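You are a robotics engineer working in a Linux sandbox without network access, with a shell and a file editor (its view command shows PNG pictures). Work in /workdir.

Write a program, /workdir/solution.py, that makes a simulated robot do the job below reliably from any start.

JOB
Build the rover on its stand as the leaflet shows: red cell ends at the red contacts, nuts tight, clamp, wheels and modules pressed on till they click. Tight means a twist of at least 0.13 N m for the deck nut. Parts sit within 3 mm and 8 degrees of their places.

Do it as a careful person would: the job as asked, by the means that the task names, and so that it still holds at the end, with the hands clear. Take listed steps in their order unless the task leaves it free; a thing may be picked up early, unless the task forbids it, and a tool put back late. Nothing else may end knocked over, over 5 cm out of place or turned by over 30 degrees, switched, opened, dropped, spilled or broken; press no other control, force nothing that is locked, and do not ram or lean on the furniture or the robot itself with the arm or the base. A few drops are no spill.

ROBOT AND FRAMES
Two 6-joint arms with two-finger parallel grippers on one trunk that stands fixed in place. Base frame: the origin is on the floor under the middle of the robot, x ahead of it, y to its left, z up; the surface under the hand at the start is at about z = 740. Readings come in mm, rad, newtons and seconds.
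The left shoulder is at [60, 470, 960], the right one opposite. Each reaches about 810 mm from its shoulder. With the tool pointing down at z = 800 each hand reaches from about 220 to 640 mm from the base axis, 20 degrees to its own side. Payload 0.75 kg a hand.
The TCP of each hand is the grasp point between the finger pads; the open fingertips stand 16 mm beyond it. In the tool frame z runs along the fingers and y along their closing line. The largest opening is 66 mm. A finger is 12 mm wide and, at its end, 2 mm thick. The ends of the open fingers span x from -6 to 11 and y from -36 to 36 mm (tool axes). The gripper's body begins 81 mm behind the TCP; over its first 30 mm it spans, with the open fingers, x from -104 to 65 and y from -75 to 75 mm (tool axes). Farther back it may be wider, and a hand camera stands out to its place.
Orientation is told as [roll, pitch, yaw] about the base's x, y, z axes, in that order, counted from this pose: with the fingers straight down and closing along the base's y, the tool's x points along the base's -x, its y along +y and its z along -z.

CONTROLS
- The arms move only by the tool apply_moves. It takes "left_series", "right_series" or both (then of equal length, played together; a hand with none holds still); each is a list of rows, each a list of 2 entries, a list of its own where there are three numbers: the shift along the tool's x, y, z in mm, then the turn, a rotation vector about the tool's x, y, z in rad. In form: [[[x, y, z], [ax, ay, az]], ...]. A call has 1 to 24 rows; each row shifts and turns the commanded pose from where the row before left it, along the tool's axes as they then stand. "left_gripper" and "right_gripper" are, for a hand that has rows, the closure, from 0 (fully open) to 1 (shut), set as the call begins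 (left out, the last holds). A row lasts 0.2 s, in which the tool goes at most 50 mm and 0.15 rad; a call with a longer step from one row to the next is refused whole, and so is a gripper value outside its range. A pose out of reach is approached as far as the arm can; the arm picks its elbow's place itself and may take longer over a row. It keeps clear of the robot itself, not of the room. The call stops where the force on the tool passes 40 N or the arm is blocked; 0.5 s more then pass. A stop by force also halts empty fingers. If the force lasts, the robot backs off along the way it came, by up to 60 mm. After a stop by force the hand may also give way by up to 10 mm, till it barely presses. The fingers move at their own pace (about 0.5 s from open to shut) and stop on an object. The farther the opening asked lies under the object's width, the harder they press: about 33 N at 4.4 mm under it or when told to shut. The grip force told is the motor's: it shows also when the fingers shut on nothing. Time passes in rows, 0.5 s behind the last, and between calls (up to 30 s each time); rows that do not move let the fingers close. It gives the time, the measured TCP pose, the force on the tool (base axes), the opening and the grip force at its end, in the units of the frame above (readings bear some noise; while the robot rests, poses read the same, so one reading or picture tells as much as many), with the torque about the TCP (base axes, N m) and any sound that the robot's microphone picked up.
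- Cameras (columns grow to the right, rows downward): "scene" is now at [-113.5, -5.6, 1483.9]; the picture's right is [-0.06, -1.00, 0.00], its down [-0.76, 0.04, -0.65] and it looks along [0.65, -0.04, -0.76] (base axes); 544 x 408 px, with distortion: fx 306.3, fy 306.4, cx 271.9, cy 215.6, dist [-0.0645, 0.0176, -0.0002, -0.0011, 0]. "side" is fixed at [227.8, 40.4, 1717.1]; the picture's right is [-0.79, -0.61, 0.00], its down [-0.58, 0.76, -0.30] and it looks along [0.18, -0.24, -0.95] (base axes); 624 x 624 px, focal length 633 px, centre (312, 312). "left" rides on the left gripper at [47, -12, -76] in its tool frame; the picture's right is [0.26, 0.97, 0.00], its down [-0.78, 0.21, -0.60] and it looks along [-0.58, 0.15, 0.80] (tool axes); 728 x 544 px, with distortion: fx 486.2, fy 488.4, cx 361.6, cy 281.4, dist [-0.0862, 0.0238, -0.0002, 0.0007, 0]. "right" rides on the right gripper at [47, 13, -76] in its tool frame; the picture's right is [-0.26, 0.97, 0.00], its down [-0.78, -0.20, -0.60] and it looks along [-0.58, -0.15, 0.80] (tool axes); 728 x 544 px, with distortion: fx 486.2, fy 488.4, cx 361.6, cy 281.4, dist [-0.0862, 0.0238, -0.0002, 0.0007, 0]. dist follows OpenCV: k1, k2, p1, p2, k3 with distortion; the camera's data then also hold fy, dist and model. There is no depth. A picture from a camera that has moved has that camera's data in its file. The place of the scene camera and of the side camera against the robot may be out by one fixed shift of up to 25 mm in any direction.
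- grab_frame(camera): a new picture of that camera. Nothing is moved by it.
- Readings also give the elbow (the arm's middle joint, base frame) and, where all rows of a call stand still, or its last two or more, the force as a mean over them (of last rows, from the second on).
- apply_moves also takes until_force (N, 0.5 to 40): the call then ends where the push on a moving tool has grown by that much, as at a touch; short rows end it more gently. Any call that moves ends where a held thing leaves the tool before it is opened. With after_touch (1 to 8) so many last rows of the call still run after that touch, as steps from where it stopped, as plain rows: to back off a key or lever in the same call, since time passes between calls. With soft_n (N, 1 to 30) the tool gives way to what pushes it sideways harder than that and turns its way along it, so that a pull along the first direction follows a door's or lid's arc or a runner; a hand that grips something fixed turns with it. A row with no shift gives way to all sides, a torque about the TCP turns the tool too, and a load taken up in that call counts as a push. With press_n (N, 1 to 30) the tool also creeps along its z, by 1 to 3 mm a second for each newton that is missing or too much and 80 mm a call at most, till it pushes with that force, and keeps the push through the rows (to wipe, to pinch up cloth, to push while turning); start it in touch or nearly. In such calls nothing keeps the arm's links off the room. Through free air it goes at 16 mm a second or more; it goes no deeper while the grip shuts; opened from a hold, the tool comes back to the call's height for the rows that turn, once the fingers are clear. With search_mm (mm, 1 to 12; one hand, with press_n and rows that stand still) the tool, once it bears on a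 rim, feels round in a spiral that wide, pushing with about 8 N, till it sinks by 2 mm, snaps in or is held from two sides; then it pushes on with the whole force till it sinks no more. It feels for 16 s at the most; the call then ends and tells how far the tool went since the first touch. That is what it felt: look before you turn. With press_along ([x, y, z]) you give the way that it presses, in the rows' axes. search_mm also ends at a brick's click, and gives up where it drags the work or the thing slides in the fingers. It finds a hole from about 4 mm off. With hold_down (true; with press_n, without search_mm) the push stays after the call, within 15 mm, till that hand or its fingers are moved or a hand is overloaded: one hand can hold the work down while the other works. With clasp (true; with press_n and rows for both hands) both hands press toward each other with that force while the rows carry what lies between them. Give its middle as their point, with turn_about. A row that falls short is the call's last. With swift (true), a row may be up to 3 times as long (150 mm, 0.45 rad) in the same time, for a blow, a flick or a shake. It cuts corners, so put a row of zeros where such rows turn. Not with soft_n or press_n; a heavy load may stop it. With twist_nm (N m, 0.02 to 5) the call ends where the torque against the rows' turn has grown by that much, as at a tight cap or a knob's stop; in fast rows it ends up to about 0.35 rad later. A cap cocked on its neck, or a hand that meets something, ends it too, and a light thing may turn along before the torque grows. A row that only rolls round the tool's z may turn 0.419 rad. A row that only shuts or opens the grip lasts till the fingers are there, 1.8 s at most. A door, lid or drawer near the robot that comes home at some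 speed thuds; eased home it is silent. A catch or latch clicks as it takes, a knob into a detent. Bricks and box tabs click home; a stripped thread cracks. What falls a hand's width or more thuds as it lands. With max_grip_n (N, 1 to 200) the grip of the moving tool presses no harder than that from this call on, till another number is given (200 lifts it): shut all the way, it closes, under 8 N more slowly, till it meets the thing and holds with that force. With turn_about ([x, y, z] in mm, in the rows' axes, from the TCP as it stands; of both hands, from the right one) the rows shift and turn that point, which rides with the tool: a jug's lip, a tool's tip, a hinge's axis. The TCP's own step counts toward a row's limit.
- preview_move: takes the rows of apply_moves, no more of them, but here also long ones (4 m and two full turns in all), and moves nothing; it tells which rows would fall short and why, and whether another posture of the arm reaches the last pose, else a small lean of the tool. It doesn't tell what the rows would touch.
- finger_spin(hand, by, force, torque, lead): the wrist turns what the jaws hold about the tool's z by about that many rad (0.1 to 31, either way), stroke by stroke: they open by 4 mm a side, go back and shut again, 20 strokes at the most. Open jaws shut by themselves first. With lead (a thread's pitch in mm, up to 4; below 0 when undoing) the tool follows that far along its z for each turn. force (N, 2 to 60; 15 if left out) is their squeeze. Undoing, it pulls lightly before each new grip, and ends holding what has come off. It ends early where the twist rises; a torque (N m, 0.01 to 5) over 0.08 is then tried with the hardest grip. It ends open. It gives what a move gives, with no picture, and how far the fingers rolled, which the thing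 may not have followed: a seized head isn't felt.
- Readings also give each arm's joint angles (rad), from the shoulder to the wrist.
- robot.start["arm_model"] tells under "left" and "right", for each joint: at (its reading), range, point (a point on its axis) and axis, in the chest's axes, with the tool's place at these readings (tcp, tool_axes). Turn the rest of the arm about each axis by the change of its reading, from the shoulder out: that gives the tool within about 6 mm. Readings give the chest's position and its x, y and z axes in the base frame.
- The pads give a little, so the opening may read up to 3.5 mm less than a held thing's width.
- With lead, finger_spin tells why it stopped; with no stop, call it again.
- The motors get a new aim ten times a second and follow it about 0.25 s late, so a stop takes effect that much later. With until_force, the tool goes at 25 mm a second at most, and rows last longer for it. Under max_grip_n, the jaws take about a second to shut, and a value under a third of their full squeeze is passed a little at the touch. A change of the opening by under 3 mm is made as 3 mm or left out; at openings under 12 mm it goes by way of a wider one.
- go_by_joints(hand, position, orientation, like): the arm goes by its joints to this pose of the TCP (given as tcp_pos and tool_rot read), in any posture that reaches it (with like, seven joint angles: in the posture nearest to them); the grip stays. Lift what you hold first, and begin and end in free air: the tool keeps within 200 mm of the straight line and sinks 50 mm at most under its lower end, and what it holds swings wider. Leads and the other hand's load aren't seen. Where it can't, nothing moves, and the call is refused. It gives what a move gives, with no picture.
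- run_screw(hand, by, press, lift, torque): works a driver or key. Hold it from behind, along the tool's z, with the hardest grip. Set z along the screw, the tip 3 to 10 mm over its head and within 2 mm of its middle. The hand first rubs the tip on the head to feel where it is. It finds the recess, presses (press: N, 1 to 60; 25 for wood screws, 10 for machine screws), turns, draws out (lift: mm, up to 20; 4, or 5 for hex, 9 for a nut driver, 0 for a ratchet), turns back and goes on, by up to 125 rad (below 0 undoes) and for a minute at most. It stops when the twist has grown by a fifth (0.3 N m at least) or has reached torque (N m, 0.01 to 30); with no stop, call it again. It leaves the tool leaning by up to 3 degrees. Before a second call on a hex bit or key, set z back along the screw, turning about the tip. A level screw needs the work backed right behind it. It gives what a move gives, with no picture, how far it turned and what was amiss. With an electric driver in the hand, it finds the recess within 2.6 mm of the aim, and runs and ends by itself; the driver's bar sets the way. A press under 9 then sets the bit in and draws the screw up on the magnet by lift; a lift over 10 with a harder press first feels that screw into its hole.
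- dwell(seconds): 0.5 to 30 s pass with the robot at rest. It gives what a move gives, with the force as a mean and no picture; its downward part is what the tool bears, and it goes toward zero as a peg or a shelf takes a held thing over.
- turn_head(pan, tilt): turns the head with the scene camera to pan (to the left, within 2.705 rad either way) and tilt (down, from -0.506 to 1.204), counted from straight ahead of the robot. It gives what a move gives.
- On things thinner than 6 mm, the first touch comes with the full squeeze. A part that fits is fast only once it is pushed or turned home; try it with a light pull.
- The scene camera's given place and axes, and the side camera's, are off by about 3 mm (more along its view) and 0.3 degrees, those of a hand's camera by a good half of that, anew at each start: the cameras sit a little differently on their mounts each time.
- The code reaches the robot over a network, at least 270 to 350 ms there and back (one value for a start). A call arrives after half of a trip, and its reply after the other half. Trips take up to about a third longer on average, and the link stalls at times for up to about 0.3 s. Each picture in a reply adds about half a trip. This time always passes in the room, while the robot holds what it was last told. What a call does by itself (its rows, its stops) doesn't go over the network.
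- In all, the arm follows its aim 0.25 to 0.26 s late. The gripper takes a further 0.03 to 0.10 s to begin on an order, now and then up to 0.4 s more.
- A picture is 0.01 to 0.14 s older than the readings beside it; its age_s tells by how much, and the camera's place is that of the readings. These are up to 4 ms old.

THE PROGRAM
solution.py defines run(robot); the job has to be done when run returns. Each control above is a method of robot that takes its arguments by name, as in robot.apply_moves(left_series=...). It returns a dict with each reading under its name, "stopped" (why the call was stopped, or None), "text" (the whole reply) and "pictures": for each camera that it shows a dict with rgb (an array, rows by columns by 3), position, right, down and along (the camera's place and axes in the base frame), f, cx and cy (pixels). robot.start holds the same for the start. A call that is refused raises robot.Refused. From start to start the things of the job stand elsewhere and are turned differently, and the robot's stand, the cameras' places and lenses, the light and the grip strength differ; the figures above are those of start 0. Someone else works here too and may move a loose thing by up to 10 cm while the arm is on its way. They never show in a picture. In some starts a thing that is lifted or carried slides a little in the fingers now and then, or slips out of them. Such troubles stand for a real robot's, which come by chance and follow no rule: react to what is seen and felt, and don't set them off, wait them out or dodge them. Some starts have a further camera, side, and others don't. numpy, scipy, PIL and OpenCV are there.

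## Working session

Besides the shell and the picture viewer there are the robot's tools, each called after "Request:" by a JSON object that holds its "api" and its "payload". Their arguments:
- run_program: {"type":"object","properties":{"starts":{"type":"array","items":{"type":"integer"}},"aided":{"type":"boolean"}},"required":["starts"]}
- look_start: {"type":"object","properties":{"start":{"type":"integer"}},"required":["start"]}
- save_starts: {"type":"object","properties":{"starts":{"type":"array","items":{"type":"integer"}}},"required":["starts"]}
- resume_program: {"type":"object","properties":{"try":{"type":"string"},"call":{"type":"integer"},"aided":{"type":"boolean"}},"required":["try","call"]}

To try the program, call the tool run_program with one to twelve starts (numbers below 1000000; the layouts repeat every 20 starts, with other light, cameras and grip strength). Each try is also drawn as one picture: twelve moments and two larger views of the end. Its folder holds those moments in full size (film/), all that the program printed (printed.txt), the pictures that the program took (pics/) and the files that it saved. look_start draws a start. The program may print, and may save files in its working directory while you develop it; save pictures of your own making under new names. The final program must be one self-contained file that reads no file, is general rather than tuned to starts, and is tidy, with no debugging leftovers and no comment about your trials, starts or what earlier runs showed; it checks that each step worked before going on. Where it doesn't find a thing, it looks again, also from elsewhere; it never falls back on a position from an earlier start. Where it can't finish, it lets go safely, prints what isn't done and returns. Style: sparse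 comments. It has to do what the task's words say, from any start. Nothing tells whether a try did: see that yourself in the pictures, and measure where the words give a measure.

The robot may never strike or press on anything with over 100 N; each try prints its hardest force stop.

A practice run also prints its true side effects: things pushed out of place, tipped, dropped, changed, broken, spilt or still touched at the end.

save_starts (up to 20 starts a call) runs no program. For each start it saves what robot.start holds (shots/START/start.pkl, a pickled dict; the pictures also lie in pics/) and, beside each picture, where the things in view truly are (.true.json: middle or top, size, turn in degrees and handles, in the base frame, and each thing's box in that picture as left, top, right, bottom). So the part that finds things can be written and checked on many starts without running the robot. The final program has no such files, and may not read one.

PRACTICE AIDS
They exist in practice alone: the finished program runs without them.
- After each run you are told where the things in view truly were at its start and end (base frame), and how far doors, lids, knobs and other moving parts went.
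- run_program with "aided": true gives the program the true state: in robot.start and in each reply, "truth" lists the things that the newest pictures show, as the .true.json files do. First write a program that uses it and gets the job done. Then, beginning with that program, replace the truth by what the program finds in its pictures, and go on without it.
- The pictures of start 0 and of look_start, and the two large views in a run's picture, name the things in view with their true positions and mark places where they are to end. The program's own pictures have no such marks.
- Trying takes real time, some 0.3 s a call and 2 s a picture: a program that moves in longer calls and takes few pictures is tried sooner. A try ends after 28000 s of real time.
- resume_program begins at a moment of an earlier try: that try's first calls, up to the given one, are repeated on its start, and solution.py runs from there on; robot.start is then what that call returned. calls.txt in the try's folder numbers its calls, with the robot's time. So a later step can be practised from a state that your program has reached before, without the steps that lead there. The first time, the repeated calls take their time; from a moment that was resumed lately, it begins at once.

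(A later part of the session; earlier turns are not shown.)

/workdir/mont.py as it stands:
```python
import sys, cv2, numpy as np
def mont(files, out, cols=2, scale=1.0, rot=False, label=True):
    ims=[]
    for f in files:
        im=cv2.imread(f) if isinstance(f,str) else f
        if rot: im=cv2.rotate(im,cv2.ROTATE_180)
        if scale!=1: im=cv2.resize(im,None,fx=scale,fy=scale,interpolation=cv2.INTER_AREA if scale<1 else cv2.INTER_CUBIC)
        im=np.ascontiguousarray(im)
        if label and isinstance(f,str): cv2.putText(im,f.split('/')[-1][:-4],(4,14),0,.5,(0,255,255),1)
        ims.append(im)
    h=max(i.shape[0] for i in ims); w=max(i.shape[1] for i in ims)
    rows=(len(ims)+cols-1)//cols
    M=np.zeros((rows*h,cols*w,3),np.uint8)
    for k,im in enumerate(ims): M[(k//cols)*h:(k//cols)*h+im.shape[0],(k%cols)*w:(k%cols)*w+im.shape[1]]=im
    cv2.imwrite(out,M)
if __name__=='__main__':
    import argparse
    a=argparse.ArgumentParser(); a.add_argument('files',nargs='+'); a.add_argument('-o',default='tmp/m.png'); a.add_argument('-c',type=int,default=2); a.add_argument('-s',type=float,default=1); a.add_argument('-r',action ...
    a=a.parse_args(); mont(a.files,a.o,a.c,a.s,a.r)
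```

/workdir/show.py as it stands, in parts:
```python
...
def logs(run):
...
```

```bash
cd /workdir; cat src/i_*.py exp/dev.py exp/r1.py show.py sub.py lib.py py
```

```text
# ---------------------------------------------------------------- picking and placing

class Moved(Trouble):
    """A part is not where it was taken to be."""


class Seat:
    """A part's place on its host (None: the chassis).

    It comes in against `way`; `entry` mm before its place its `tip` may first touch. `push` sends it home.
    """

    def __init__(self, name, kind, T, entry, tip, push=3., clicks=False, way=EZ, host=None):
        self.name, self.kind, self.T, self.entry, self.tip = name, kind, T, entry, tip
        self.push, self.clicks, self.way, self.host = push, clicks, way, host
        self.part = None


class Worker(Bench):
    def goal(self, seat):
        return (seat.host.part if seat.host else self.chassis).T @ seat.T

    def steer(self, hand, tool, point=(0, 0, 10), way=EZ, levers=(15, 15), free=True):
        """One small move toward a tool pose; errors along a way count less."""
        along = np.outer(way @ hand.base[:3, :3], way @ hand.base[:3, :3])
        across = np.eye(3) - along
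        hand.arm.nudge(hand.joints(tool), point, block_diag(across + .4 * along, levers[0] * across + levers[1] * along), free)

    def glide(self, hand, tool, pace=12., free=True):
        """A straight move at an easy pace."""
        here, before = hand.tool(), hand.arm.q
        parts = np.linspace(0, 1, 2 + int(norm(tool[:3, 3] - here[:3, 3]) / 15))[1:]
        hand.arm.slide([hand.joints(blend(here, tool, f)) for f in parts], pace)
        if free:
            hand.arm.learn(before, True)

    def opening(self, part, tool, width):
        """A wide opening that still clears the things around."""
        relief = self.relief(part)
        for gap in (16, 12, 9, 7):
            if crowding(relief, tool[None], width, min(width + gap + 1, WIDEST))[0] < 0:
                return min(width + gap, WIDEST)
        return width + 5

    def back_off(self, hand, distance=45.):
        here = hand.tool()
        for lean in (0, .5, 1):
            tool = shifted(here, unit(-here[:3, 2] + lean * EZ) * distance)
            if strain(hand, tool[None])[0] < np.inf:
                return self.glide(hand, tool, 15., False)
        self.glide(hand, here @ pose([0, 0, -15]), free=False)

    def lose(self, part, views=()):
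        """Forgets where a part is and looks for it."""
        self.parts.remove(part)
        self.search_near(part.kind, part.T[:3, 3], views)
        raise Moved(f'the {part.kind.name} had moved')

    def pick(self, hand, part, g):
        grasps, arm = grasps_of(part.kind), hand.arm
        G, width, planned = grasps.poses[g], grasps.width[g], part.T
        self.use(hand)
        if arm.width < WIDEST - 3:
            arm.open_to(WIDEST, 1)
        for back in (part.kind.girth / 4 + 65, 32):
            tool = part.T @ G @ pose([0, 0, -back])
            if back > 40:
                self.go(hand, tool if strain(hand, tool[None])[0] < np.inf else part.T @ G @ pose([0, 0, -40]))
            else:
                if crowding(self.relief(part), tool[None], WIDEST, WIDEST, 1)[0] > -2:
                    arm.open_to(width + 16, 1)
                self.glide(hand, tool, 20.)
            view = self.look(hand)
            if not self.review(part, view):
                self.back_off(hand)
                self.lose(part, [view])
            distance, turn = part.kind.off(part.T, planned)
            if distance > 6 or turn > .15:
                self.back_off(hand, 25)
                raise Moved(f'the {part.kind.name} lay otherwise')
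        tool = part.T @ G
        if crowding(self.relief(part), tool[None], width, width + 4)[0] > 1.5:
            raise Moved(f'no room round the {part.kind.name}')
        arm.open_to(self.opening(part, tool, width), 1)
        self.glide(hand, tool @ pose([0, 0, -13]))
        for back in (8, 3.5, 0, 0, 0):
            miss = change(hand.tool(), tool)
            if back or norm(miss[:3]) > .9:
                self.steer(hand, tool @ pose([0, 0, -back]), way=tool[:3, 2])
        note('at grasp', change(hand.tool(), tool), arm.force)
        arm.open_to(0, 4, max_grip_n=200)
        note('width', arm.width, width)
        if not width - 5 < arm.width < width + 2:
            arm.open_to(width + 10)
            self.back_off(hand)
            part.views = []
            raise Moved(f'the {part.kind.name} was not caught')
        self.take_up(hand, part, grasps.pinch[g])
        self.glide(hand, shifted(hand.tool(), EZ * max(25, self.relief().under(part.T[:3, 3], 3) + 12)), 8., False)

    def take_up(self, hand, part, pinch):
        """Notes how a part sits in the hand, squared and centred by the fingers."""
        middle, closing, width = part.kind.pinches[pinch]
        grip = inv(hand.tool()) @ part.T
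        R, centre = grip[:3, :3], apply(grip, middle)
        across = EY - R[:, 2] * R[1, 2] if part.kind.round or part.kind is DECK else R @ closing * np.sign(R[1] @ closing)
        R = swing(across, EY) @ R
        hand.load, hand.pinch = part, (centre * [1, 0, 1], width)
        hand.grip = hand.first_grip = pose(centre * [1, 0, 1] - R @ middle, R)

    def feel_load(self, hand, view):
        """Finds in a view how the held part sits."""
        part, tool = hand.load, hand.tool()
        if hand.arm.width < hand.pinch[1] - 6:
            raise Stopped(f'the {part.kind.name} has left the fingers')
        others = self.finder.fixed + self.bodies(part)
        A = adjoint(inv(hand.first_grip) @ pose(hand.pinch[0]))
        firm, slid = (Fit(part.kind.shape, tool @ hand.first_grip, A @ cov @ A.T, [view], others, worth=60)
                      for cov in (spread([.6, .9, .6], [.006, .015, .006]), spread([3, 1, 3], [.012, .12, .012])))
        note('load', firm.count, '%.2f %.2f' % (firm.share, slid.share), *[np.linalg.solve(A, change(tool @ hand.first_grip, f.T)) * [1, 1, 1, 1e3, 1e3, 1e3] for f in (firm, slid)])
        if slid.share > 1.2 * firm.share + .04:
            firm, hand.first_grip = slid, inv(tool) @ slid.T
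        hand.grip = inv(tool) @ firm.T

    def sense(self, hand, seat):
        """One look at the host and at the held part."""
        view = self.look(hand)
        if seat and seat.host:
            host = seat.host.part
            fit, _ = self.track(host.kind.shape, host.T, world_spread(host.T, [.4, .4, .15], [.002, .002, .005]),
                                world_spread(host.T, [2, 2, .5], [.01, .01, .02]), view, self.finder.fixed + self.bodies(host))
            note('host', fit.count, '%.2f' % fit.share, change(host.T, fit.T) * [1, 1, 1, 1e3, 1e3, 1e3])
            host.T = fit.T if fit.share > .25 else host.T
        if hand.load:
            self.feel_load(hand, view)
        return view

    def release(self, hand):
        part, arm, width = hand.load, hand.arm, hand.pinch[1]
        part.T, part.views, hand.load = hand.held, [], None
        arm.send([arm.order_for(arm.q)], 4.)
        arm.open_to(self.opening(part, hand.tool(), width - 2))
        self.back_off(hand, 40 + part.kind.girth / 4)
        arm.open_to(WIDEST, 1)

    def set_down(self, hand, T):
        """Lays the held part on the table, to take it anew."""
        part = hand.load
        self.go(hand, shifted(T, 28 * EZ) @ inv(hand.grip), 35.)
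        self.sense(hand, None)
        tool = T @ inv(hand.grip)
        self.glide(hand, shifted(tool, 8 * EZ))
        for height in (4, 1, -1.5):
            self.steer(hand, shifted(tool, height * EZ), free=height > 2)
        self.release(hand)
        view = self.look(hand)
        part.merit = 0
        if not self.review(part, view):
            self.lose(part, [view])

    def over(self, hand, seat, height, aside=0.):
        """The tool pose that holds the part over its seat."""
        goal = seat.kind.nearest(self.goal(seat), self.planned)
        return shifted(goal, seat.way * height + aside) @ inv(hand.grip)

    def tip(self, hand, seat):
        """The held part's tip in the tool's frame, its height over its place, and how far aside it is."""
        goal = seat.kind.nearest(self.goal(seat), hand.held)
        tip = -seat.tip * seat.way @ goal[:3, :3]
        off = apply(hand.held, tip) - apply(goal, tip)
        return apply(hand.grip, tip), off @ seat.way, off - seat.way * (off @ seat.way)

    def line_up(self, hand, seat, height, aside=0., free=True):
        size = seat.kind.size
        self.steer(hand, self.over(hand, seat, height, aside), self.tip(hand, seat)[0], seat.way,
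                   (.6 * size, 3 if seat.kind.round else size), free)

    def push(self, hand, seat, force, advance=1.5, aside=None, drag=0.):
        """Pushes the held part toward its place, and if told so draws it aside."""
        tip, height, off = self.tip(hand, seat)
        shift = np.zeros(3) if aside is None else aside - off
        tool = self.over(hand, seat, height - advance, off + shift)
        wrench = (drag * unit(shift) - force * seat.way) @ hand.base[:3, :3]
        hand.arm.send([hand.arm.pushing(hand.joints(tool), tip, wrench)], 3.)
        note('  push %.1f' % force, '%.2f' % self.tip(hand, seat)[1], self.tip(hand, seat)[2], hand.arm.force)
        return self.tip(hand, seat)[1]

    def insert(self, hand, seat):
        self.go(hand, self.over(hand, seat, seat.entry + 24), 35.)
        self.sense(hand, seat)
        self.glide(hand, self.over(hand, seat, seat.entry + 10))
        self.line_up(hand, seat, seat.entry + 6.5)
        self.sense(hand, seat)
        for height in (4, 1.7, -.5, -3):
            self.line_up(hand, seat, seat.entry + height, free=height > 1)
            note('  in %.1f' % (seat.entry + height), '%.2f' % self.tip(hand, seat)[1], self.tip(hand, seat)[2], hand.arm.force)
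        u = unit(np.cross(seat.way, EX))
        v = np.cross(seat.way, u)
        inside = max(seat.entry - 2.2, 1)
        for k in range(16):
            if self.tip(hand, seat)[1] < inside:
                break
            if k == 6:
                self.sense(hand, seat)
            self.push(hand, seat, 2., .8, (u * np.cos(2.4 * k) + v * np.sin(2.4 * k)) * .4 * np.sqrt(k), 1.)
        height, force, clicks = self.tip(hand, seat)[1], 0., self.rig.clicks
        if height < inside:
            if height > 12:
                self.glide(hand, self.over(hand, seat, 5), 6., False)
            for _ in range(16):
                before, height = height, self.push(hand, seat, force)
                if self.rig.clicks > clicks or norm(hand.arm.force) > 35:
                    break
                if before - height < .8:
                    if force >= seat.push:
                        break
                    force = min(force + max(2, seat.push / 7), seat.push)
        self.sense(hand, seat)
        note('seated', self.tip(hand, seat)[1:])
        self.release(hand)

    def inspect(self, hand, seat, part):
        """Whether a part that was let go lies in its seat."""
        view, kind = self.sense(hand, seat), part.kind
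        goal = kind.nearest(self.goal(seat), part.T)
        others = self.finder.fixed + self.bodies(part)
        fits = [Fit(kind.shape, T, world_spread(T, shift, turn), [view], others)
                for T, shift, turn in ((goal, [.5, .5, .3], .01), (part.T, 2., .06))]
        note('inspect', *[(f.count, round(f.share, 2), change(goal, f.T) * [1, 1, 1, 1e3, 1e3, 1e3]) for f in fits])
        fit = fits[int(fits[1].score > 1.1 * fits[0].score + 3)]
        part.T = fit.T
        distance, turn = kind.off(fit.T, goal)
        return fit.share > .3 and distance < 1.8 and turn < .09

    def see_face(self, wheel):
        """A wheel's hub can only be told from its cap in a view from the side."""
        centre, axis = wheel.T[:3, 3], wheel.T[:3, 2]
        if all(abs(unit(v.T[:3, 3] - centre) @ axis) < .5 or norm(v.T[:3, 3] - centre) > 260 for v in wheel.views):
            view = self.look(self.turn_to(centre, 190, along=unit(-axis * np.sign(axis @ centre) - EZ)))
            if not self.review(wheel, view):
                self.lose(wheel, [view])

    def recover(self):
        """Frees a hand that was stopped, and looks for a part that it has lost."""
        hand = self.active
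        part = hand.load
        if part and hand.arm.width > hand.pinch[1] - 6:
            return self.glide(hand, shifted(hand.tool(), 25 * EZ), 8., False)
        if part:
            part.T, hand.load = hand.held, None
        self.back_off(hand, 30)
        if part:
            self.lose(part)

    def bring(self, seat):
        """Moves a part for a seat one step on; True once it has been put in."""
        goal = self.goal(seat)
        parts = sorted([p for p in self.parts if p.kind is seat.kind and not p.seat],
                       key=lambda p: norm(p.T[:3, 3] - goal[:3, 3]))
        part = parts[0]
        if part.kind is WHEEL:
            self.see_face(part)
        hand, g, part.T, place, final = plan_carry(self.hands, self.relief(part), part.kind, part.T, goal,
                                                   seat.way * (seat.entry + 24))
        G = grasps_of(part.kind).poses[g]
        note('plan', seat.name, hand.arm.name, final, plan_carry.note, (part.T @ G)[:3, 2], (place @ G)[:3, 2], place[:3, 3], G[:3, 3])
        self.pick(hand, part, g)
        if not final:
            self.set_down(hand, place)
            return False
        self.planned = place
        self.insert(hand, seat)
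        good = self.inspect(hand, seat, part)
        note('DONE' if good else 'FAILED', seat.name)
        seat.part, part.seat = part, seat
        return True


def seats():
    """The places of all parts, in the leaflet's order."""
    motors = [Seat('motor', MOTOR, pose([44, 40 * s, 35.1], rx(PI * (s > 0))), 13, 11, 4.) for s in BOTH]
    clamp = Seat('clamp', CLAMP, pose([44.05, 0, 51.1]), 6.5, 5, 35., True)
    wheels = [Seat('wheel', WHEEL, pose([0, -25.5, 0], rx(-PI / 2)), 10.3, 8, 35., True, s * EY, motor)
              for s, motor in zip(BOTH, motors)]
    cells = [Seat('cell', CELL, pose([x, 0, 33.1], rx(-red * PI / 2)), 15, 9, 8.) for x, red in CELL_SEATS.items()]
    spacers = [Seat('spacer', SPACER, pose([*at, 41.1]), 42.5, 17, 2.) for at in STUDS]
    deck = Seat('deck', DECK, pose([0, 0, 60.1]), 8.5, 2, 4.)
    nuts = [Seat('nut', NUT, pose([*at, 68.1]), 6.5, 8, 3.) for at in STUDS]
    modules = [Seat(kind.name, kind, pose(at), entry, at[2], 35., True, host=deck) for kind, at, entry in (
        (CONTROLLER, (43, 0, 13.5), 4.4), (DRIVER, (-9, 33, 13.5), 4.4), (SOUNDER, (-9, -34, 11.5), 5), (RANGE, (-57.6, 0, 25), 5.9))]
    return [*motors, clamp, *wheels, *cells, *spacers, deck, *nuts, *modules]


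import os, pickle, time, traceback, json
np.set_printoptions(precision=2, suppress=True, linewidth=220)
_T0 = time.time(); _OUT = open('out.txt', 'w') if 'runs' in os.getcwd() else None; _N = [0, 0]
def note(*a): print('%3d' % _N[0], *a, file=_OUT, flush=True)
_NAMED = {k: v for k, v in globals().items() if isinstance(v, (Kind, Shape))}
_NAMED.update({k + '.shape': v.shape for k, v in _NAMED.items() if isinstance(v, Kind)})
class _P(pickle.Pickler):
    def persistent_id(self, o):
        if isinstance(o, _Spy): return 'robot'
        if isinstance(o, Finder): return 'finder'
        if isinstance(o, type) and o.__name__ in globals(): return 'class ' + o.__name__
        for k, v in _NAMED.items():
            if v is o: return k
class _U(pickle.Unpickler):
    def persistent_load(self, k):
        if k == 'robot': return self.robot
        if k == 'finder': return Finder()
        return globals()[k[6:]] if k.startswith('class ') else _NAMED[k]
class _Spy:
    def __init__(self, robot): self.r = robot; self.start = robot.start; self.Refused = robot.Refused; self.truth = None
    def __getattr__(self, name):
        def f(**k):
            r = getattr(self.r, name)(**k); _N[0] += 1
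            if name == 'grab_frame': self.truth = r.get('truth')
            if r.get('stopped') or 'heard' in r['text']: note('  >>', name, r.get('stopped'), [l for l in r['text'].splitlines() if 'heard' in l])
            return r
        return f
def save(w, S, tag):
    w._relief = (None, None)
    with open('state_%s.pkl' % tag, 'wb') as f: _P(f).dump((w, S, _N[0]))
    note('== saved', tag, 'call', _N[0], 'real %.0f' % (time.time() - _T0), 'cpu %.0f' % time.process_time())
_look = Bench.look
def _logged(self, hand, first=False):
    v = _look(self, hand, first); f = v.__dict__.pop('fit')
    if self.parts or f[0].share < .45: note('    look', *['%d %.2f' % (g.count, g.share) for g in f], change(ORIGIN, self.chassis.T) * [1, 1, 1, 1e3, 1e3, 1e3])
    v.call = _N[0]
    with open('views.log', 'ab') as o: pickle.dump(dict(call=_N[0], hand=hand.arm.name, T=v.T, tool=hand.tool(), width=hand.arm.width, load=hand.load and (hand.load.kind.name, hand.held), parts=[(p.kind.name, p.T, bool(p.seat)) for p in self.parts if p is not hand.load], truth=self.rig.robot.truth, base=hand.base, chassis=self.chassis.T, mount=hand.mount), o)
    return v
Bench.look = _logged
def session(robot, cls):
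    spy = _Spy(robot); cfg = json.load(open('/workdir/exp/cfg.json'))
    if cfg.get('resume'):
        u = _U(open('/workdir/runs/%s/state_%s.pkl' % tuple(cfg['resume']), 'rb')); u.robot = spy; w, S, _N[0] = u.load(); w.__class__ = cls
        for old, new in zip(S, seats()):
            for k in ('T', 'entry', 'tip', 'push', 'clicks'): setattr(old, k, getattr(new, k))
    else:
        w = cls(Rig(spy)); S = seats(); w.begin(); w.survey()
        for p in w.parts: note(p.kind.name, '%.2f' % p.merit, p.T[:3, 3], p.T[2, :3])
        note('missing', [k.name for k in w.missing()]); save(w, S, 's')
    return w, S, cfg
def run(robot):
    try:
        w, S, cfg = session(robot, Worker)
        for i in cfg['steps']:
            for attempt in range(6):
                try:
                    try:
                        if w.bring(S[i]): break
                    except Stopped as e: note('STOPPED', e); w.recover()
                except Moved as e: note('MOVED', e)
            save(w, S, i)
    except Exception: note(traceback.format_exc())
"""show.py RUN call... [-z zoom] [-r radius] [-n (no overlay too)] [-a at kind]"""
from lib import *
import argparse
KINDS={k.name:k for k in KIT}
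def logs(run):
    d=glob.glob('/workdir/runs/%s*'%run)[0]; out={}
    with open(d+'/views.log','rb') as f:
        while True:
            try: r=pickle.load(f)
            except EOFError: break
            out[r['call']]=r
    pics=sorted(p for p in glob.glob(d+'/pics/*.png') if not os.path.basename(p).startswith('000') and ('left' in p or 'right' in p))
    for r,p in zip(out.values(),pics[-len(out):]): r['pic']=p
    return out
def view_of(r):
    j=json.load(open(r['pic'][:-4]+'.json')); j['rgb']=cv2.imread(r['pic'])[...,::-1]
    v=View(j); v.T=r['T']; v.raw=j['rgb']
    for hull, side in itertools.product(FINGER_HULLS, BOTH):
        P = (np.array(hull) + [0, r['width'] / 2, 0]) * [1, side, 1]
        P = (P[:, None, None] + (P[:, None] - P[:, None, None]) * np.linspace(0, 1, 8)[:, None]).reshape(-1, 3)
        o = cv2.convexHull(np.clip(v.pixel(apply(inv(r['mount']), P)), -9000, 9000).astype(np.int32))
        cv2.fillConvexPoly(v.free, o, 0); cv2.polylines(v.free, [o], True, 0, 14)
    return v
def bodies_of(r): return [(KINDS[n].shape,T) for n,T,_ in r['parts']]
def state(run,tag):
    import lib
    g=lib.__dict__
    if '_U' not in g:
        keep=g['note']; exec(open('/workdir/exp/dev.py').read(),g); g['note']=lambda *a:print(*a) if g.get('LOUD') else None
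    u=g['_U'](open(glob.glob('/workdir/runs/%s*'%run)[0]+'/state_%s.pkl'%tag,'rb')); u.robot=None
    return u.load()
if __name__=='__main__':
    a=argparse.ArgumentParser(); a.add_argument('run'); a.add_argument('calls',type=int,nargs='+'); a.add_argument('-z',type=float,default=1); a.add_argument('-r',type=int,default=0)
    a.add_argument('-n',action='store_true'); a.add_argument('-p',action='store_true'); a.add_argument('-c',type=int,default=2); a.add_argument('-g',type=float,default=1); a.add_argument('-a',type=float,nargs=3); a=a.parse_args()
    L=logs(a.run); ims=[]
    for c in a.calls:
        r=L[c]; v=view_of(r); B=[(MAT,ORIGIN),(CHASSIS,r.get('chassis',ORIGIN))]+([(KINDS[r['load'][0]].shape,r['load'][1])] if r['load'] else [])
        B+=[b for b in bodies_of(r) if norm(v.project(b[1][:3,3])-v.middle)<600 and apply(inv(v.T),b[1][:3,3])[2]>30]
        crop=(np.array(a.a) if a.a else apply(r['tool'],[3,0,12]),a.r) if a.r else None
        if a.n or a.p: ims.append(draw(v,[],scale=a.z,img=v.raw,crop=crop,gain=a.g))
        if not a.p: ims.append(draw(v,B,scale=a.z,img=v.raw,crop=crop,gain=a.g,cols=[(0,255,255),(0,255,255),(255,0,255) if r['load'] else (0,255,0)]+[(0,255,0)]*30))
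    mont(ims,'/workdir/tmp/m.png',a.c,1)
def sub(f,a,b):
    f='/workdir/'+f; s=open(f).read(); assert s.count(a)==1,(f,a,s.count(a)); open(f,'w').write(s.replace(a,b))
def swap(f,start,end,new):
    f='/workdir/'+f; s=open(f).read(); i=s.index(start); j=s.index(end,i+1) if end else len(s); open(f,'w').write(s[:i]+new+s[j:])
import os
os.environ['OPENBLAS_NUM_THREADS']='1'
import glob,pickle,time,json,sys
for _f in sorted(glob.glob('/workdir/src/*.py')): exec(compile(open(_f).read(),_f,'exec'))
DEBUG=os.environ.get('DBG','').split(',')
note=lambda *a:None
from mont import mont
np.set_printoptions(precision=2,suppress=True,linewidth=200)
def draw(view,bodies,others=(),scale=1,img=None,crop=None,cols=((0,255,255),(255,0,255),(0,255,0),(255,255,0)),gain=1):
    im=np.clip((view.rgb if img is None else img)[...,::-1]*gain,0,255).astype('u1')
    im=cv2.resize(im,None,fx=scale,fy=scale,interpolation=cv2.INTER_CUBIC)
    for i,(s,T) in enumerate(bodies):
        e=Edges(view,s,T,[b for j,b in enumerate(bodies) if j!=i]+list(others),3,most=5000,pitch=5./scale)
        for u in (e.uv+.5)*scale-.5: cv2.circle(im,(int(u[0]*16),int(u[1]*16)),9,cols[i%len(cols)],-1,cv2.LINE_AA,4)
    if crop is not None:
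        c=(view.project(crop[0])*scale).astype(int); r=crop[1]
        im=cv2.getRectSubPix(im,(2*r,2*r),(float(c[0]),float(c[1])))
    return im
#!/bin/sh
rm -f /workdir/tmp/m.png
cd /workdir; PYTHONPATH=$PYTHONPATH:/workdir exec python3 "$@"
```

```bash
cd /workdir; grep -n -A150 "saved 2" runs/019_start9/out.txt | cut -c1-220 | head -130
```

```text
111:141 == saved 2 call 141 real 124 cpu 32
112-143     look 672 0.79 712 0.53 [ 0.4  -0.56 -0.    0.   -0.    0.33]
113-143 review wheel True 0.71 [-0.06  0.05 -0.02 -0.   -0.    0.  ]
114-143 sides [[454, 861], [447, 787]] [-0.  1. -0.]
115-143 plan wheel right True (np.float64(0.31090390752433494), 0) [-0.    0.34 -0.94] [-0.    0.34 -0.94] [ 44.86 -65.74  35.04] [ 8.27  0.   -6.52]
116-145     look 774 0.85 0 0.00 [ 0.4  -0.56 -0.    0.   -0.    0.33]
117-145 review wheel True 0.71 [ 0.01 -0.    0.04 -0.   -0.    0.  ]
118-145 sides [[456, 862, 832], [449, 787, 831]] [-0.  1. -0.]
119-147     look 640 0.85 0 0.00 [ 0.4  -0.56 -0.    0.   -0.    0.33]
120-147 review wheel True 0.86 [-0.03 -0.01  0.   -0.   -0.   -0.  ]
121-147 sides [[864, 831, 781], [789, 831, 781]] [-0.  1. -0.]
122-152 at grasp [ 0.45  0.59  0.3  -0.01  0.    0.01] [-3.  -0.8  2.2]
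123-153 width 50.6 51.5
124-156     look 244 0.89 169 0.29 [ 0.49 -0.5  -0.    0.   -0.    1.56]
125-156 host 17 0.30 [-0.01  0.27  0.01 -0.06  0.   -0.05]
126-156 load 199 0.46 0.46 [ 0.34  0.2   0.41 -1.17 -1.68  3.23] [ 0.23  0.07  0.82 -2.9   4.46  8.08]
127-159     look 218 0.89 338 0.23 [ 0.43 -0.74 -0.    0.   -0.    4.38]
128-159 host 105 0.19 [ 0.03  0.16 -0.   -0.2   0.04 -0.99]
129-159 load 199 0.47 0.49 [ 0.37  0.19  0.43 -1.22  0.37  3.38] [ 0.24  0.02  0.86 -3.22  5.99  8.96]
130-160   in 14.3 14.06 [-0.01  0.   -0.41] [-3.4 -2.4  0.9]
131-161   in 12.0 12.56 [0.5  0.   0.44] [-4.7 -2.2  0.8]
132-162   in 9.8 10.14 [-0.1   0.    0.51] [-3.5 -1.2  0.7]
133-163   in 7.3 8.23 [0.65 0.   0.06] [-4.  -1.6  0.5]
134-164   push 2.0 5.77 [-0.9   0.    0.37] [-1.3 -1.2 -0.9]
135-165   push 0.0 5.09 [-0.1   0.    1.11] [-3.4 -1.  -0.5]
136-166   push 5.0 1.54 [-0.34  0.    2.02] [-2.6 -1.6  1.2]
137-167   push 5.0 0.04 [0.28 0.   2.23] [-4.9 -4.6  0.3]
138-168   push 5.0 -0.47 [0.49 0.   1.92] [-0.5 -3.2 -1.6]
139-169   push 10.0 -0.73 [0.84 0.   2.18] [-3.5 -7.4 -0.8]
140-170   push 15.0 -0.91 [0.78 0.   2.39] [-11.1 -11.8  -1.7]
141-171   push 20.0 -1.10 [0.73 0.   2.77] [-10.9 -13.9  -3.5]
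142-172   push 25.0 -1.63 [0.94 0.   3.19] [ -7.1 -13.7  -3.7]
143-173   >> apply_moves None ['heard: snap']
144-173   push 30.0 -2.71 [0.96 0.   3.64] [ -8.5 -15.3  -5.3]
145-174     look 214 0.85 248 0.22 [ 1.06  0.2  -0.   -0.   -0.    6.67]
146-174 host 141 0.39 [-0.55  1.99  0.8  13.25 -0.8   6.18]
147-174 load 184 0.48 0.51 [ 0.23  0.12  0.44 -1.26 -7.53  3.5 ] [ 0.08  0.04  0.79 -2.4  -5.69  6.65]
148-174 seated (np.float64(0.8436109782291368), array([0.86, 0.  , 3.41]))
149-179     look 584 0.83 437 0.52 [ 0.42 -0.09 -0.   -0.    0.    5.33]
150-179 host 74 0.46 [ 1.17 -2.87 -0.31 -2.12 -1.57  1.81]
151-179 inspect (119, np.float64(0.75), array([-0.18, -0.19,  0.36, -1.26,  6.15,  0.  ])) (118, np.float64(0.79), array([-0.4 , -0.22,  0.66, -3.15, 20.78, -0.22]))
152-179 DONE wheel
153-179 == saved 3 call 179 real 156 cpu 36
154-182     look 710 0.78 524 0.54 [ 0.15  0.24 -0.    0.    0.    4.51]
155-182 review wheel True 0.65 [ 0.17 -0.1   0.04 -0.   -0.    0.  ]
156-182 sides [[688, 385, 922], [661, 386, 846]] [ 0. -1.  0.]
157-182 plan wheel left True (np.float64(1.1159004738352931), 0) [ 0.   -0.64 -0.77] [ 0.2  -0.64 -0.75] [44.1  65.64 35.28] [ 5.54  0.   -8.96]
158-184     look 670 0.88 0 0.00 [ 0.15  0.24 -0.    0.    0.    4.51]
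159-184 review wheel True 0.77 [ 0.05  0.08 -0.18  0.   -0.    0.  ]
160-184 sides [[388, 921, 853], [389, 844, 799]] [ 0. -1. -0.]
161-186     look 480 0.88 0 0.00 [ 0.15  0.24 -0.    0.    0.    4.51]
162-186 review wheel True 0.85 [ 0.08 -0.02 -0.03 -0.    0.   -0.  ]
163-186 sides [[921, 851, 699], [844, 796, 670]] [ 0. -1. -0.]
164-191 at grasp [ 0.01  0.52  0.15  0.    0.   -0.01] [-1.6  2.8  1.9]
165-192 width 50.6 51.5
166-195     look 312 0.82 78 0.56 [ 0.08 -0.51 -0.    0.    0.    3.2 ]
167-195 host 22 0.06 [-0.01 -0.01  0.   -0.    0.   -0.12]
168-195 load 187 0.07 0.74 [-0.38  0.01 -0.24  0.09  8.27 -0.1 ] [ 2.34  0.52  0.72 -0.75  4.74  0.89]
169-198     look 252 0.85 43 0.60 [ 0.12 -1.42 -0.01 -0.    0.   -2.75]
170-198 host 0 0.00 [ 0.  0.  0. -0. -0. -0.]
171-198 load 195 0.63 0.63 [-0.02  0.05  0.06 -0.14  0.3   0.18] [-0.04  0.06  0.11 -0.21  0.18  0.26]
172-199   in 14.3 8.61 [ 2.56  0.   -1.31] [-1.7  3.2  0.5]
173-200   in 12.0 6.91 [3.22 0.   1.67] [-2.1  1.9  0.4]
174-201   in 9.8 7.49 [1.93 0.   0.76] [-0.7 -0.2 -1.2]
175-202   in 7.3 6.79 [2.41 0.   1.81] [ 0.  -0.2 -0.5]
176-203   push 0.0 6.03 [4.03 0.   3.27] [ 1.1 -0.7  0.1]
177-204   push 5.0 2.51 [6.33 0.   9.56] [-3.6  4.2  0.7]
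178-205   push 5.0 2.08 [ 7.1   0.   10.64] [-6.4  8.6  0.6]
179-206   push 10.0 1.72 [ 7.84  0.   11.52] [-7.5 12.3  0.4]
180-207   push 15.0 1.01 [ 9.13  0.   12.85] [-7.7 15.3  0.5]
181-208   push 20.0 0.99 [10.75  0.   14.43] [-7.6 16.  -2.5]
182-209   push 25.0 0.55 [12.34  0.   16.1 ] [-10.2  20.8   0.1]
183-210   >> apply_moves None ['heard: pop']
184-210   push 30.0 -3.63 [14.28  0.   22.22] [-10.5  21.5   1.1]
185-211   push 30.0 -5.63 [15.77  0.   26.12] [-12.   23.7  -1.6]
186-212   push 30.0 -31.58 [ 1.82  0.   46.84] [-3.4  3.  -0.1]
187-213   >> apply_moves None ['heard: pop']
188-213   push 30.0 -61.11 [-17.02   0.    74.06] [-3.9  5.1  0.5]
189-214   push 30.0 -89.09 [-38.     0.   101.81] [-4.1  6.1 -0.1]
190-215   push 30.0 -115.28 [-61.41   0.   128.38] [-5.1  6.9 -1.2]
191-216   push 30.0 -138.45 [-85.85   0.   151.67] [-3.3  7.1 -0.7]
192-217   push 30.0 -153.35 [-114.77    0.    154.57] [ 1.5 -3.3 -0.9]
193-218   push 30.0 -163.85 [-142.11    0.    150.26] [ 1.6 -3.  -0.8]
194-219     look 558 0.71 145 0.07 [ 0.12 -1.42 -0.01 -0.    0.   -2.75]
195-219 host 0 0.00 [ 0.  0.  0. -0. -0. -0.]
196-219 load 191 0.06 0.23 [ 0.03 -0.34  0.08 -0.06 -2.4   0.05] [   0.62   -0.03    0.01   -1.82 -292.92    2.07]
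197-219 seated (np.float64(-163.36499296866583), array([-141.79,    0.  ,  147.57]))
198-221   >> apply_moves None ['heard: thud']
199-224     look 694 0.70 208 0.06 [ 0.12 -1.42 -0.01 -0.    0.   -2.75]
200-224 host 15 0.02 [-0.01 -0.02 -0.   -0.    0.    0.16]
201-224 inspect (129, np.float64(0.01), array([-0.02,  0.  ,  0.11, -0.18, -1.27,  0.  ])) (270, np.float64(0.09), array([ 181.07,   95.63,  170.26,  -40.82, -291.61,   -1.76]))
202-224 FAILED wheel
203-224 == saved 4 call 224 real 197 cpu 40
204-224 plan cell right True (np.float64(1.674246967265804), 0) [ 0.26  0.17 -0.95] [ 0.02 -0.18 -1.16] [-17.69  -2.48  39.21] [ 12.23   0.   -13.51]
205-227     look 617 0.84 73 0.11 [ 0.12 -1.42 -0.01 -0.    0.   -2.75]
206-227 review cell True 1.09 [ 0.03  0.02  0.    0.   -0.   -0.  ]
207-229     look 529 0.84 27 0.03 [ 0.12 -1.42 -0.01 -0.    0.   -2.75]
208-229 review cell True 1.10 [-0.01  0.02 -0.03  0.    0.   -0.  ]
209-234 at grasp [-0.32 -0.    0.28  0.   -0.    0.  ] [-3.7 -5.   1. ]
210-235 width 17.0 18
211-238     look 329 0.81 54 0.11 [ 0.12 -1.42 -0.01 -0.    0.   -2.75]
212-238 load 98 0.71 0.81 [ 1.03 -0.08 -0.03  0.35  8.82 -1.85] [ 1.34 -0.01 -0.45 -0.34 38.12  1.91]
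213-241     look 249 0.82 44 0.10 [ 0.12 -1.42 -0.01 -0.    0.   -2.75]
214-241 load 98 0.71 0.79 [ 1.03 -0.07  0.01  0.35  8.63 -1.87] [ 1.33  0.   -0.41 -0.32 37.    1.79]
215-242   in 19.0 52.17 [ 6.47 16.5   0.  ] [-4.4 -3.7 -0.2]
216-243   in 16.7 50.04 [ 6.29 16.35  0.  ] [-4.5 -4.3 -0.3]
217-244   in 14.5 48.88 [ 6.37 16.43  0.  ] [-3.6 -2.9  0.2]
218-245   in 12.0 46.97 [ 7.24 17.59  0.  ] [1.7 1.5 0.6]
219-246   push 2.0 75.74 [ 2.29 11.8   0.  ] [ 0.5  0.5 -3.4]
220-247   push 2.0 105.38 [-0.18  9.74  0.  ] [ 0.5  0.2 -2.8]
221-248   push 2.0 135.72 [-0.03  7.52  0.  ] [ 1.3  0.7 -2.6]
222-249   push 2.0 167.23 [-2.4   5.22  0.  ] [ 1.7  1.1 -3.3]
223-250   push 2.0 198.68 [-4.01  1.68  0.  ] [ 1.8  1.3 -3.2]
224-251   push 2.0 232.09 [-6.73  0.72  0.  ] [-4.7 -5.1 -2.5]
225-252     look 336 0.72 61 0.09 [ 0.12 -1.42 -0.01 -0.    0.   -2.75]
226-252 load 98 0.68 0.75 [ 1.   -0.03  0.13  0.14  4.55 -0.71] [ 1.3   0.02 -0.32 -0.24 32.43  1.35]
227-253   push 2.0 267.11 [-11.66  -4.56   0.  ] [-4.3 -6.1 -4.3]
228-254   push 2.0 295.06 [10.76 16.66  0.  ] [1.6 2.6 0.9]
229-255   push 2.0 307.20 [13.62 19.82  0.  ] [3.9 4.7 1.6]
230-256   push 2.0 313.95 [12.79 17.71  0.  ] [-1.2 -0.5 -2.5]
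231-257   push 2.0 316.23 [12.64 16.94  0.  ] [5.  5.  1.1]
232-258   push 2.0 328.12 [ 9.95 14.9   0.  ] [-2.8 -3.9 -1.3]
233-259   push 2.0 325.51 [12.35 13.77  0.  ] [3.5 5.1 2. ]
234-260   push 2.0 326.54 [10.47 15.13  0.  ] [2.9 3.4 1.4]
235-261   push 2.0 327.10 [10.1  14.49  0.  ] [-0.7  0.2 -1.7]
236-262   push 2.0 326.35 [11.55 13.64  0.  ] [4.  4.8 1. ]
237-263     look 220 0.71 74 0.23 [-0.   -1.5  -0.02  0.   -0.02 -0.42]
238-263 load 98 0.65 0.70 [ 1.   -0.13 -0.01  0.28  4.52 -1.47] [ 1.28  0.02 -0.47 -0.07 29.12  0.41]
239-263 seated (np.float64(311.2659636317585), array([ 7.67, 15.78,  0.  ]))
240-265   >> apply_moves None ['heard: thud']
```

View /workdir/start0/pics/000_side.png

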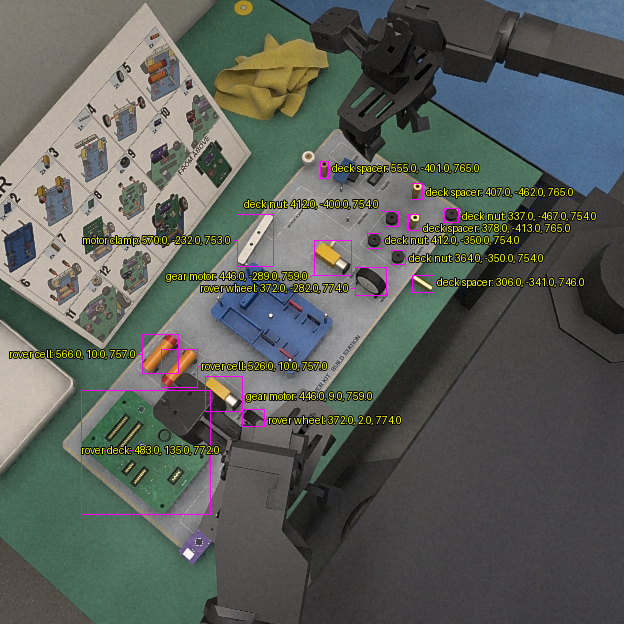

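```bash
cd /workdir; ls runs/019_start9 | head -30; sed -n 192,204p runs/019_start9/calls.txt | cut -c1-420; ./py show.py 019_start9 195 198 -c 2
```

```text
calls.txt
film
film.png
out.txt
pics
printed.txt
solution.py
state_0.pkl
state_1.pkl
state_2.pkl
state_3.pkl
state_4.pkl
state_5.pkl
state_s.pkl
views.log
192 326.9 s apply_moves
193 328.9 s apply_moves
194 331.4 s apply_moves
195 331.8 s grab_frame
196 333.2 s apply_moves
197 334.6 s apply_moves
198 334.9 s grab_frame
199 336.6 s apply_moves
200 338.1 s apply_moves
201 339.6 s apply_moves
202 340.8 s apply_moves
203 342.5 s apply_moves
204 344.3 s apply_moves
```

View /workdir/tmp/m.png

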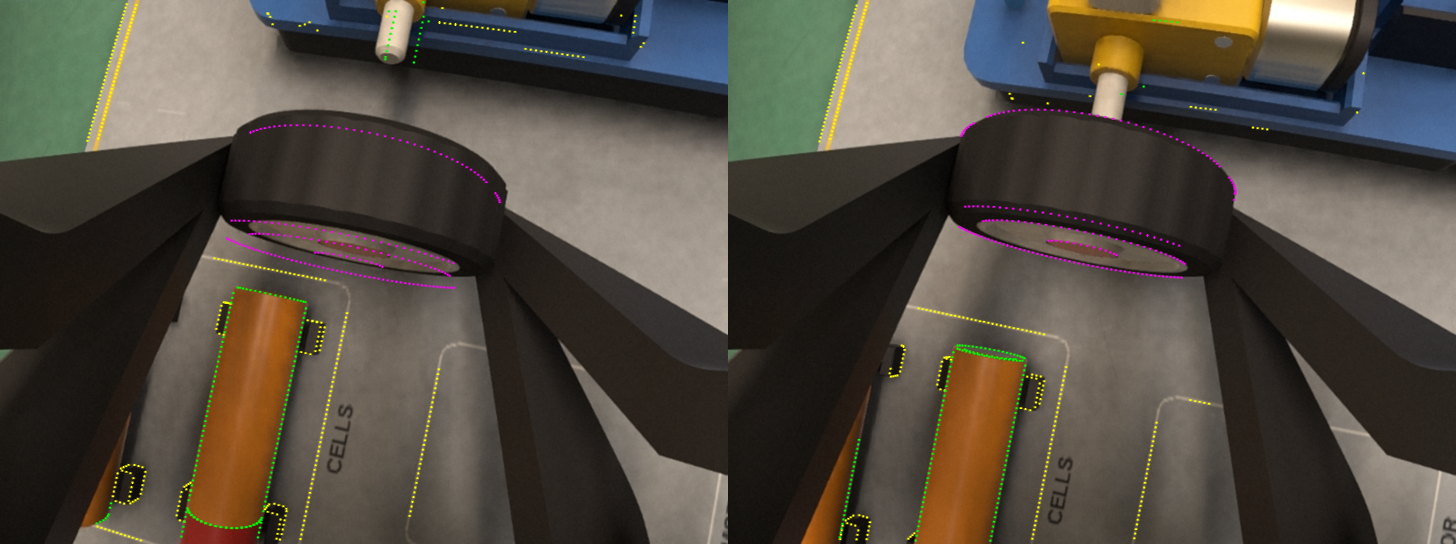

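```bash
cd /workdir; cat > tmp/a.py <<'E'
from show import *
for run in ('019_start9','019_start31'):
    L=logs(run)
    for c,r in list(L.items())[-30:]:
        R=r['chassis'][:3,:3]; print(c,'%.1e'%np.abs(R.T@R-np.eye(3)).max(),end='; ')
    print()
E
./py tmp/a.py; grep -A75 "saved 2" runs/019_start31/out.txt | cut -c1-200 | grep -v -e review -e sides
```

```text
108 8.0e-08; 110 2.4e-07; 112 7.2e-07; 122 2.2e-06; 125 6.5e-06; 136 1.9e-05; 141 5.8e-05; 143 1.8e-04; 145 1.8e-04; 147 1.8e-04; 156 5.3e-04; 159 1.6e-03; 174 4.7e-03; 179 1.4e-02; 182 4.2e-02; 184 4.2e-02; 186 4.2e-02; 195 1.2e-01; 198 3.8e-01; 219 3.8e-01; 224 3.8e-01; 227 3.8e-01; 229 3.8e-01; 238 3.8e-01; 241 3.8e-01; 252 3.8e-01; 263 1.7e+00; 268 1.7e+00; 271 1.7e+00; 274 1.7e+00; 
130 2.5e-05; 142 7.5e-05; 147 2.3e-04; 149 6.8e-04; 151 6.8e-04; 153 6.8e-04; 163 2.0e-03; 166 6.1e-03; 184 1.8e-02; 189 5.3e-02; 192 1.6e-01; 194 1.6e-01; 196 1.6e-01; 207 1.6e-01; 210 1.6e-01; 231 1.6e-01; 236 1.6e-01; 238 1.6e-01; 240 1.6e-01; 252 5.8e-01; 255 5.8e-01; 273 5.8e-01; 278 5.8e-01; 280 5.8e-01; 282 5.8e-01; 293 5.8e-01; 296 5.8e-01; 307 5.8e-01; 318 5.8e-01; 323 5.8e-01; 
147 == saved 2 call 147 real 138 cpu 33
149     look 698 0.78 732 0.53 [-0.38 -0.71 -0.   -0.01  0.   -0.76]
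149 plan wheel right True (np.float64(0.3032602833155905), 0) [ 0.    0.34 -0.94] [-0.    0.34 -0.94] [ 43.83 -65.7   35.16] [ 8.27  0.   -6.52]
151     look 788 0.85 0 0.00 [-0.38 -0.71 -0.   -0.01  0.   -0.76]
153     look 578 0.85 0 0.00 [-0.38 -0.71 -0.   -0.01  0.   -0.76]
159 at grasp [-0.08  0.27 -0.59  0.   -0.01  0.  ] [ 1.2  0.3 -1. ]
160 width 50.3 51.5
163     look 246 0.90 118 0.32 [-0.21 -0.55 -0.   -0.01  0.    0.61]
163 host 14 0.18 [-0.02 -0.2  -0.01  0.06  0.   -0.09]
163 load 111 0.49 0.93 [  0.5   -0.27   0.38   0.36 -18.36  -1.01] [ 2.06  0.07 -0.48 -0.92 19.69  2.49]
166     look 216 0.89 212 0.32 [-0.35 -0.89 -0.   -0.01  0.    5.38]
166 host 83 0.17 [ 0.06  0.12 -0.01  0.09 -0.05 -0.71]
166 load 197 0.40 0.92 [-0.45 -0.21  0.22 -0.18 -5.49  0.5 ] [ 0.16 -0.01 -0.08 -0.37  3.92  1.01]
167   in 14.3 14.36 [-0.18  0.   -1.42] [-4.2 -3.2  0.6]
168   in 12.0 11.49 [-0.7   0.   -0.42] [-4.4 -3.6  1. ]
169   in 9.8 9.46 [ 0.52  0.   -0.05] [-4.1 -3.2  0.8]
170   in 7.3 7.69 [-0.06  0.   -0.18] [ 0.6 -0.5  1.3]
171   push 0.0 6.77 [-0.28  0.   -0.4 ] [-4.  -3.6  1. ]
172   push 0.0 5.93 [-0.09  0.   -0.08] [-3.9 -4.2  1. ]
173   push 0.0 4.10 [0.91 0.   1.46] [-2.7 -2.5 -0.4]
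174   push 0.0 2.65 [1.4  0.   2.41] [-2.7 -2.6  0.2]
175   push 0.0 0.93 [1.83 0.   2.43] [-4.9 -5.1 -0.4]
176   push 0.0 0.63 [2.53 0.   3.31] [-6.3 -5.5 -1.3]
177   push 5.0 -1.73 [2.05 0.   3.88] [-3.2 -4.4 -0.1]
178   push 5.0 -2.98 [2.61 0.   3.12] [-8.  -9.8  1. ]
179   push 5.0 -3.07 [3.02 0.   3.29] [-5.4 -7.1 -0.7]
180   push 10.0 -3.30 [3.32 0.   3.7 ] [-1.5 -6.5 -2.2]
181   push 15.0 -3.44 [3.4  0.   4.16] [-12.1 -16.4  -3.1]
182   push 20.0 -4.00 [3.65 0.   4.45] [-10.8 -16.7  -1.5]
183   >> apply_moves None ['heard: snap']
183   push 25.0 -7.68 [5.02 0.   5.37] [-14.1 -21.1  -6.2]
184     look 215 0.89 117 0.25 [-0.5  -0.04 -0.   -0.01  0.    3.46]
184 host 50 0.02 [ 0.   -0.28 -0.    0.07  0.   -0.17]
184 load 193 0.36 0.68 [-0.27 -0.05  0.41  0.4   1.89 -1.16] [ -0.36   0.1    0.32   1.   -15.14  -2.74]
184 seated (np.float64(-2.2088935254726962), array([2.93, 0.  , 4.42]))
189     look 643 0.81 343 0.47 [-0.02 -0.31 -0.   -0.01  0.    9.89]
189 host 11 0.30 [ 0.05  0.14  0.   -0.01  0.   -0.41]
189 inspect (119, np.float64(0.49), array([-0.05,  0.3 ,  0.31, -0.67,  4.62,  0.  ])) (118, np.float64(0.74), array([-0.07,  1.67,  0.88, -2.21, 32.29, -0.14]))
189 FAILED wheel
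189 == saved 3 call 189 real 174 cpu 36
192     look 651 0.77 469 0.35 [-0.28 -0.54  0.    0.    0.02 11.86]
192 plan wheel left True (np.float64(0.19127273230270245), 0) [ 0.   -0.34 -0.94] [-0.   -0.36 -0.94] [41.73 67.65 35.47] [-4.51  0.   -5.15]
194     look 671 0.88 0 0.00 [-0.28 -0.54  0.    0.    0.02 11.86]
196     look 468 0.89 0 0.00 [-0.28 -0.54  0.    0.    0.02 11.86]
203 at grasp [ 0.03  0.76  0.66  0.   -0.    0.  ] [-1.6  1.5  0.5]
204 width 50.3 51.5
207     look 179 0.87 0 0.00 [-0.28 -0.54  0.    0.    0.02 11.86]
207 host 9 0.09 [ 0.   -0.01  0.   -0.   -0.   -0.  ]
207 load 216 0.20 0.61 [-0.37  0.16  0.03 -0.31  8.22  0.86] [-0.17  0.73  1.92 -1.93 76.04  5.35]
210     look 258 0.86 55 0.10 [-0.28 -0.54  0.    0.    0.02 11.86]
210 host 12 0.02 [ 0.02  0.03 -0.    0.    0.    0.11]
210 load 220 0.63 0.63 [-0.06  0.05  0.02 -0.23  0.84  0.79] [-0.1   0.05  0.09 -0.41  1.39  1.43]
211   in 14.3 13.96 [2.33 0.   1.86] [-0.5  0.2 -1.6]
212   in 12.0 12.64 [1.11 0.   2.21] [ 1.6 -1.7 -1.2]
213   in 9.8 10.74 [2.   0.   0.79] [-4.3  3.1  0.5]
214   in 7.3 8.07 [1.86 0.   0.36] [-4.2  3.9  1.1]
215   push 0.0 6.02 [2.79 0.   1.67] [-3.9  3.1  0.8]
216   push 0.0 4.72 [3.78 0.   2.63] [-4.4  3.2  0.7]
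217   push 0.0 4.72 [5.63 0.   3.4 ] [-2.8  3.2  1. ]
218   push 5.0 3.38 [6.98 0.   4.46] [-5.7  6.  -0.1]
219   push 5.0 3.26 [7.53 0.   4.37] [-7.4  8.5  1.5]
220   push 10.0 3.09 [8.59 0.   4.95] [-8.6 11.9  0.5]
221   push 15.0 2.81 [9.72 0.   5.54] [-12.1  17.1  -0.2]
222   push 20.0 2.68 [11.45  0.    6.1 ] [-11.2  18.7   1.5]
```

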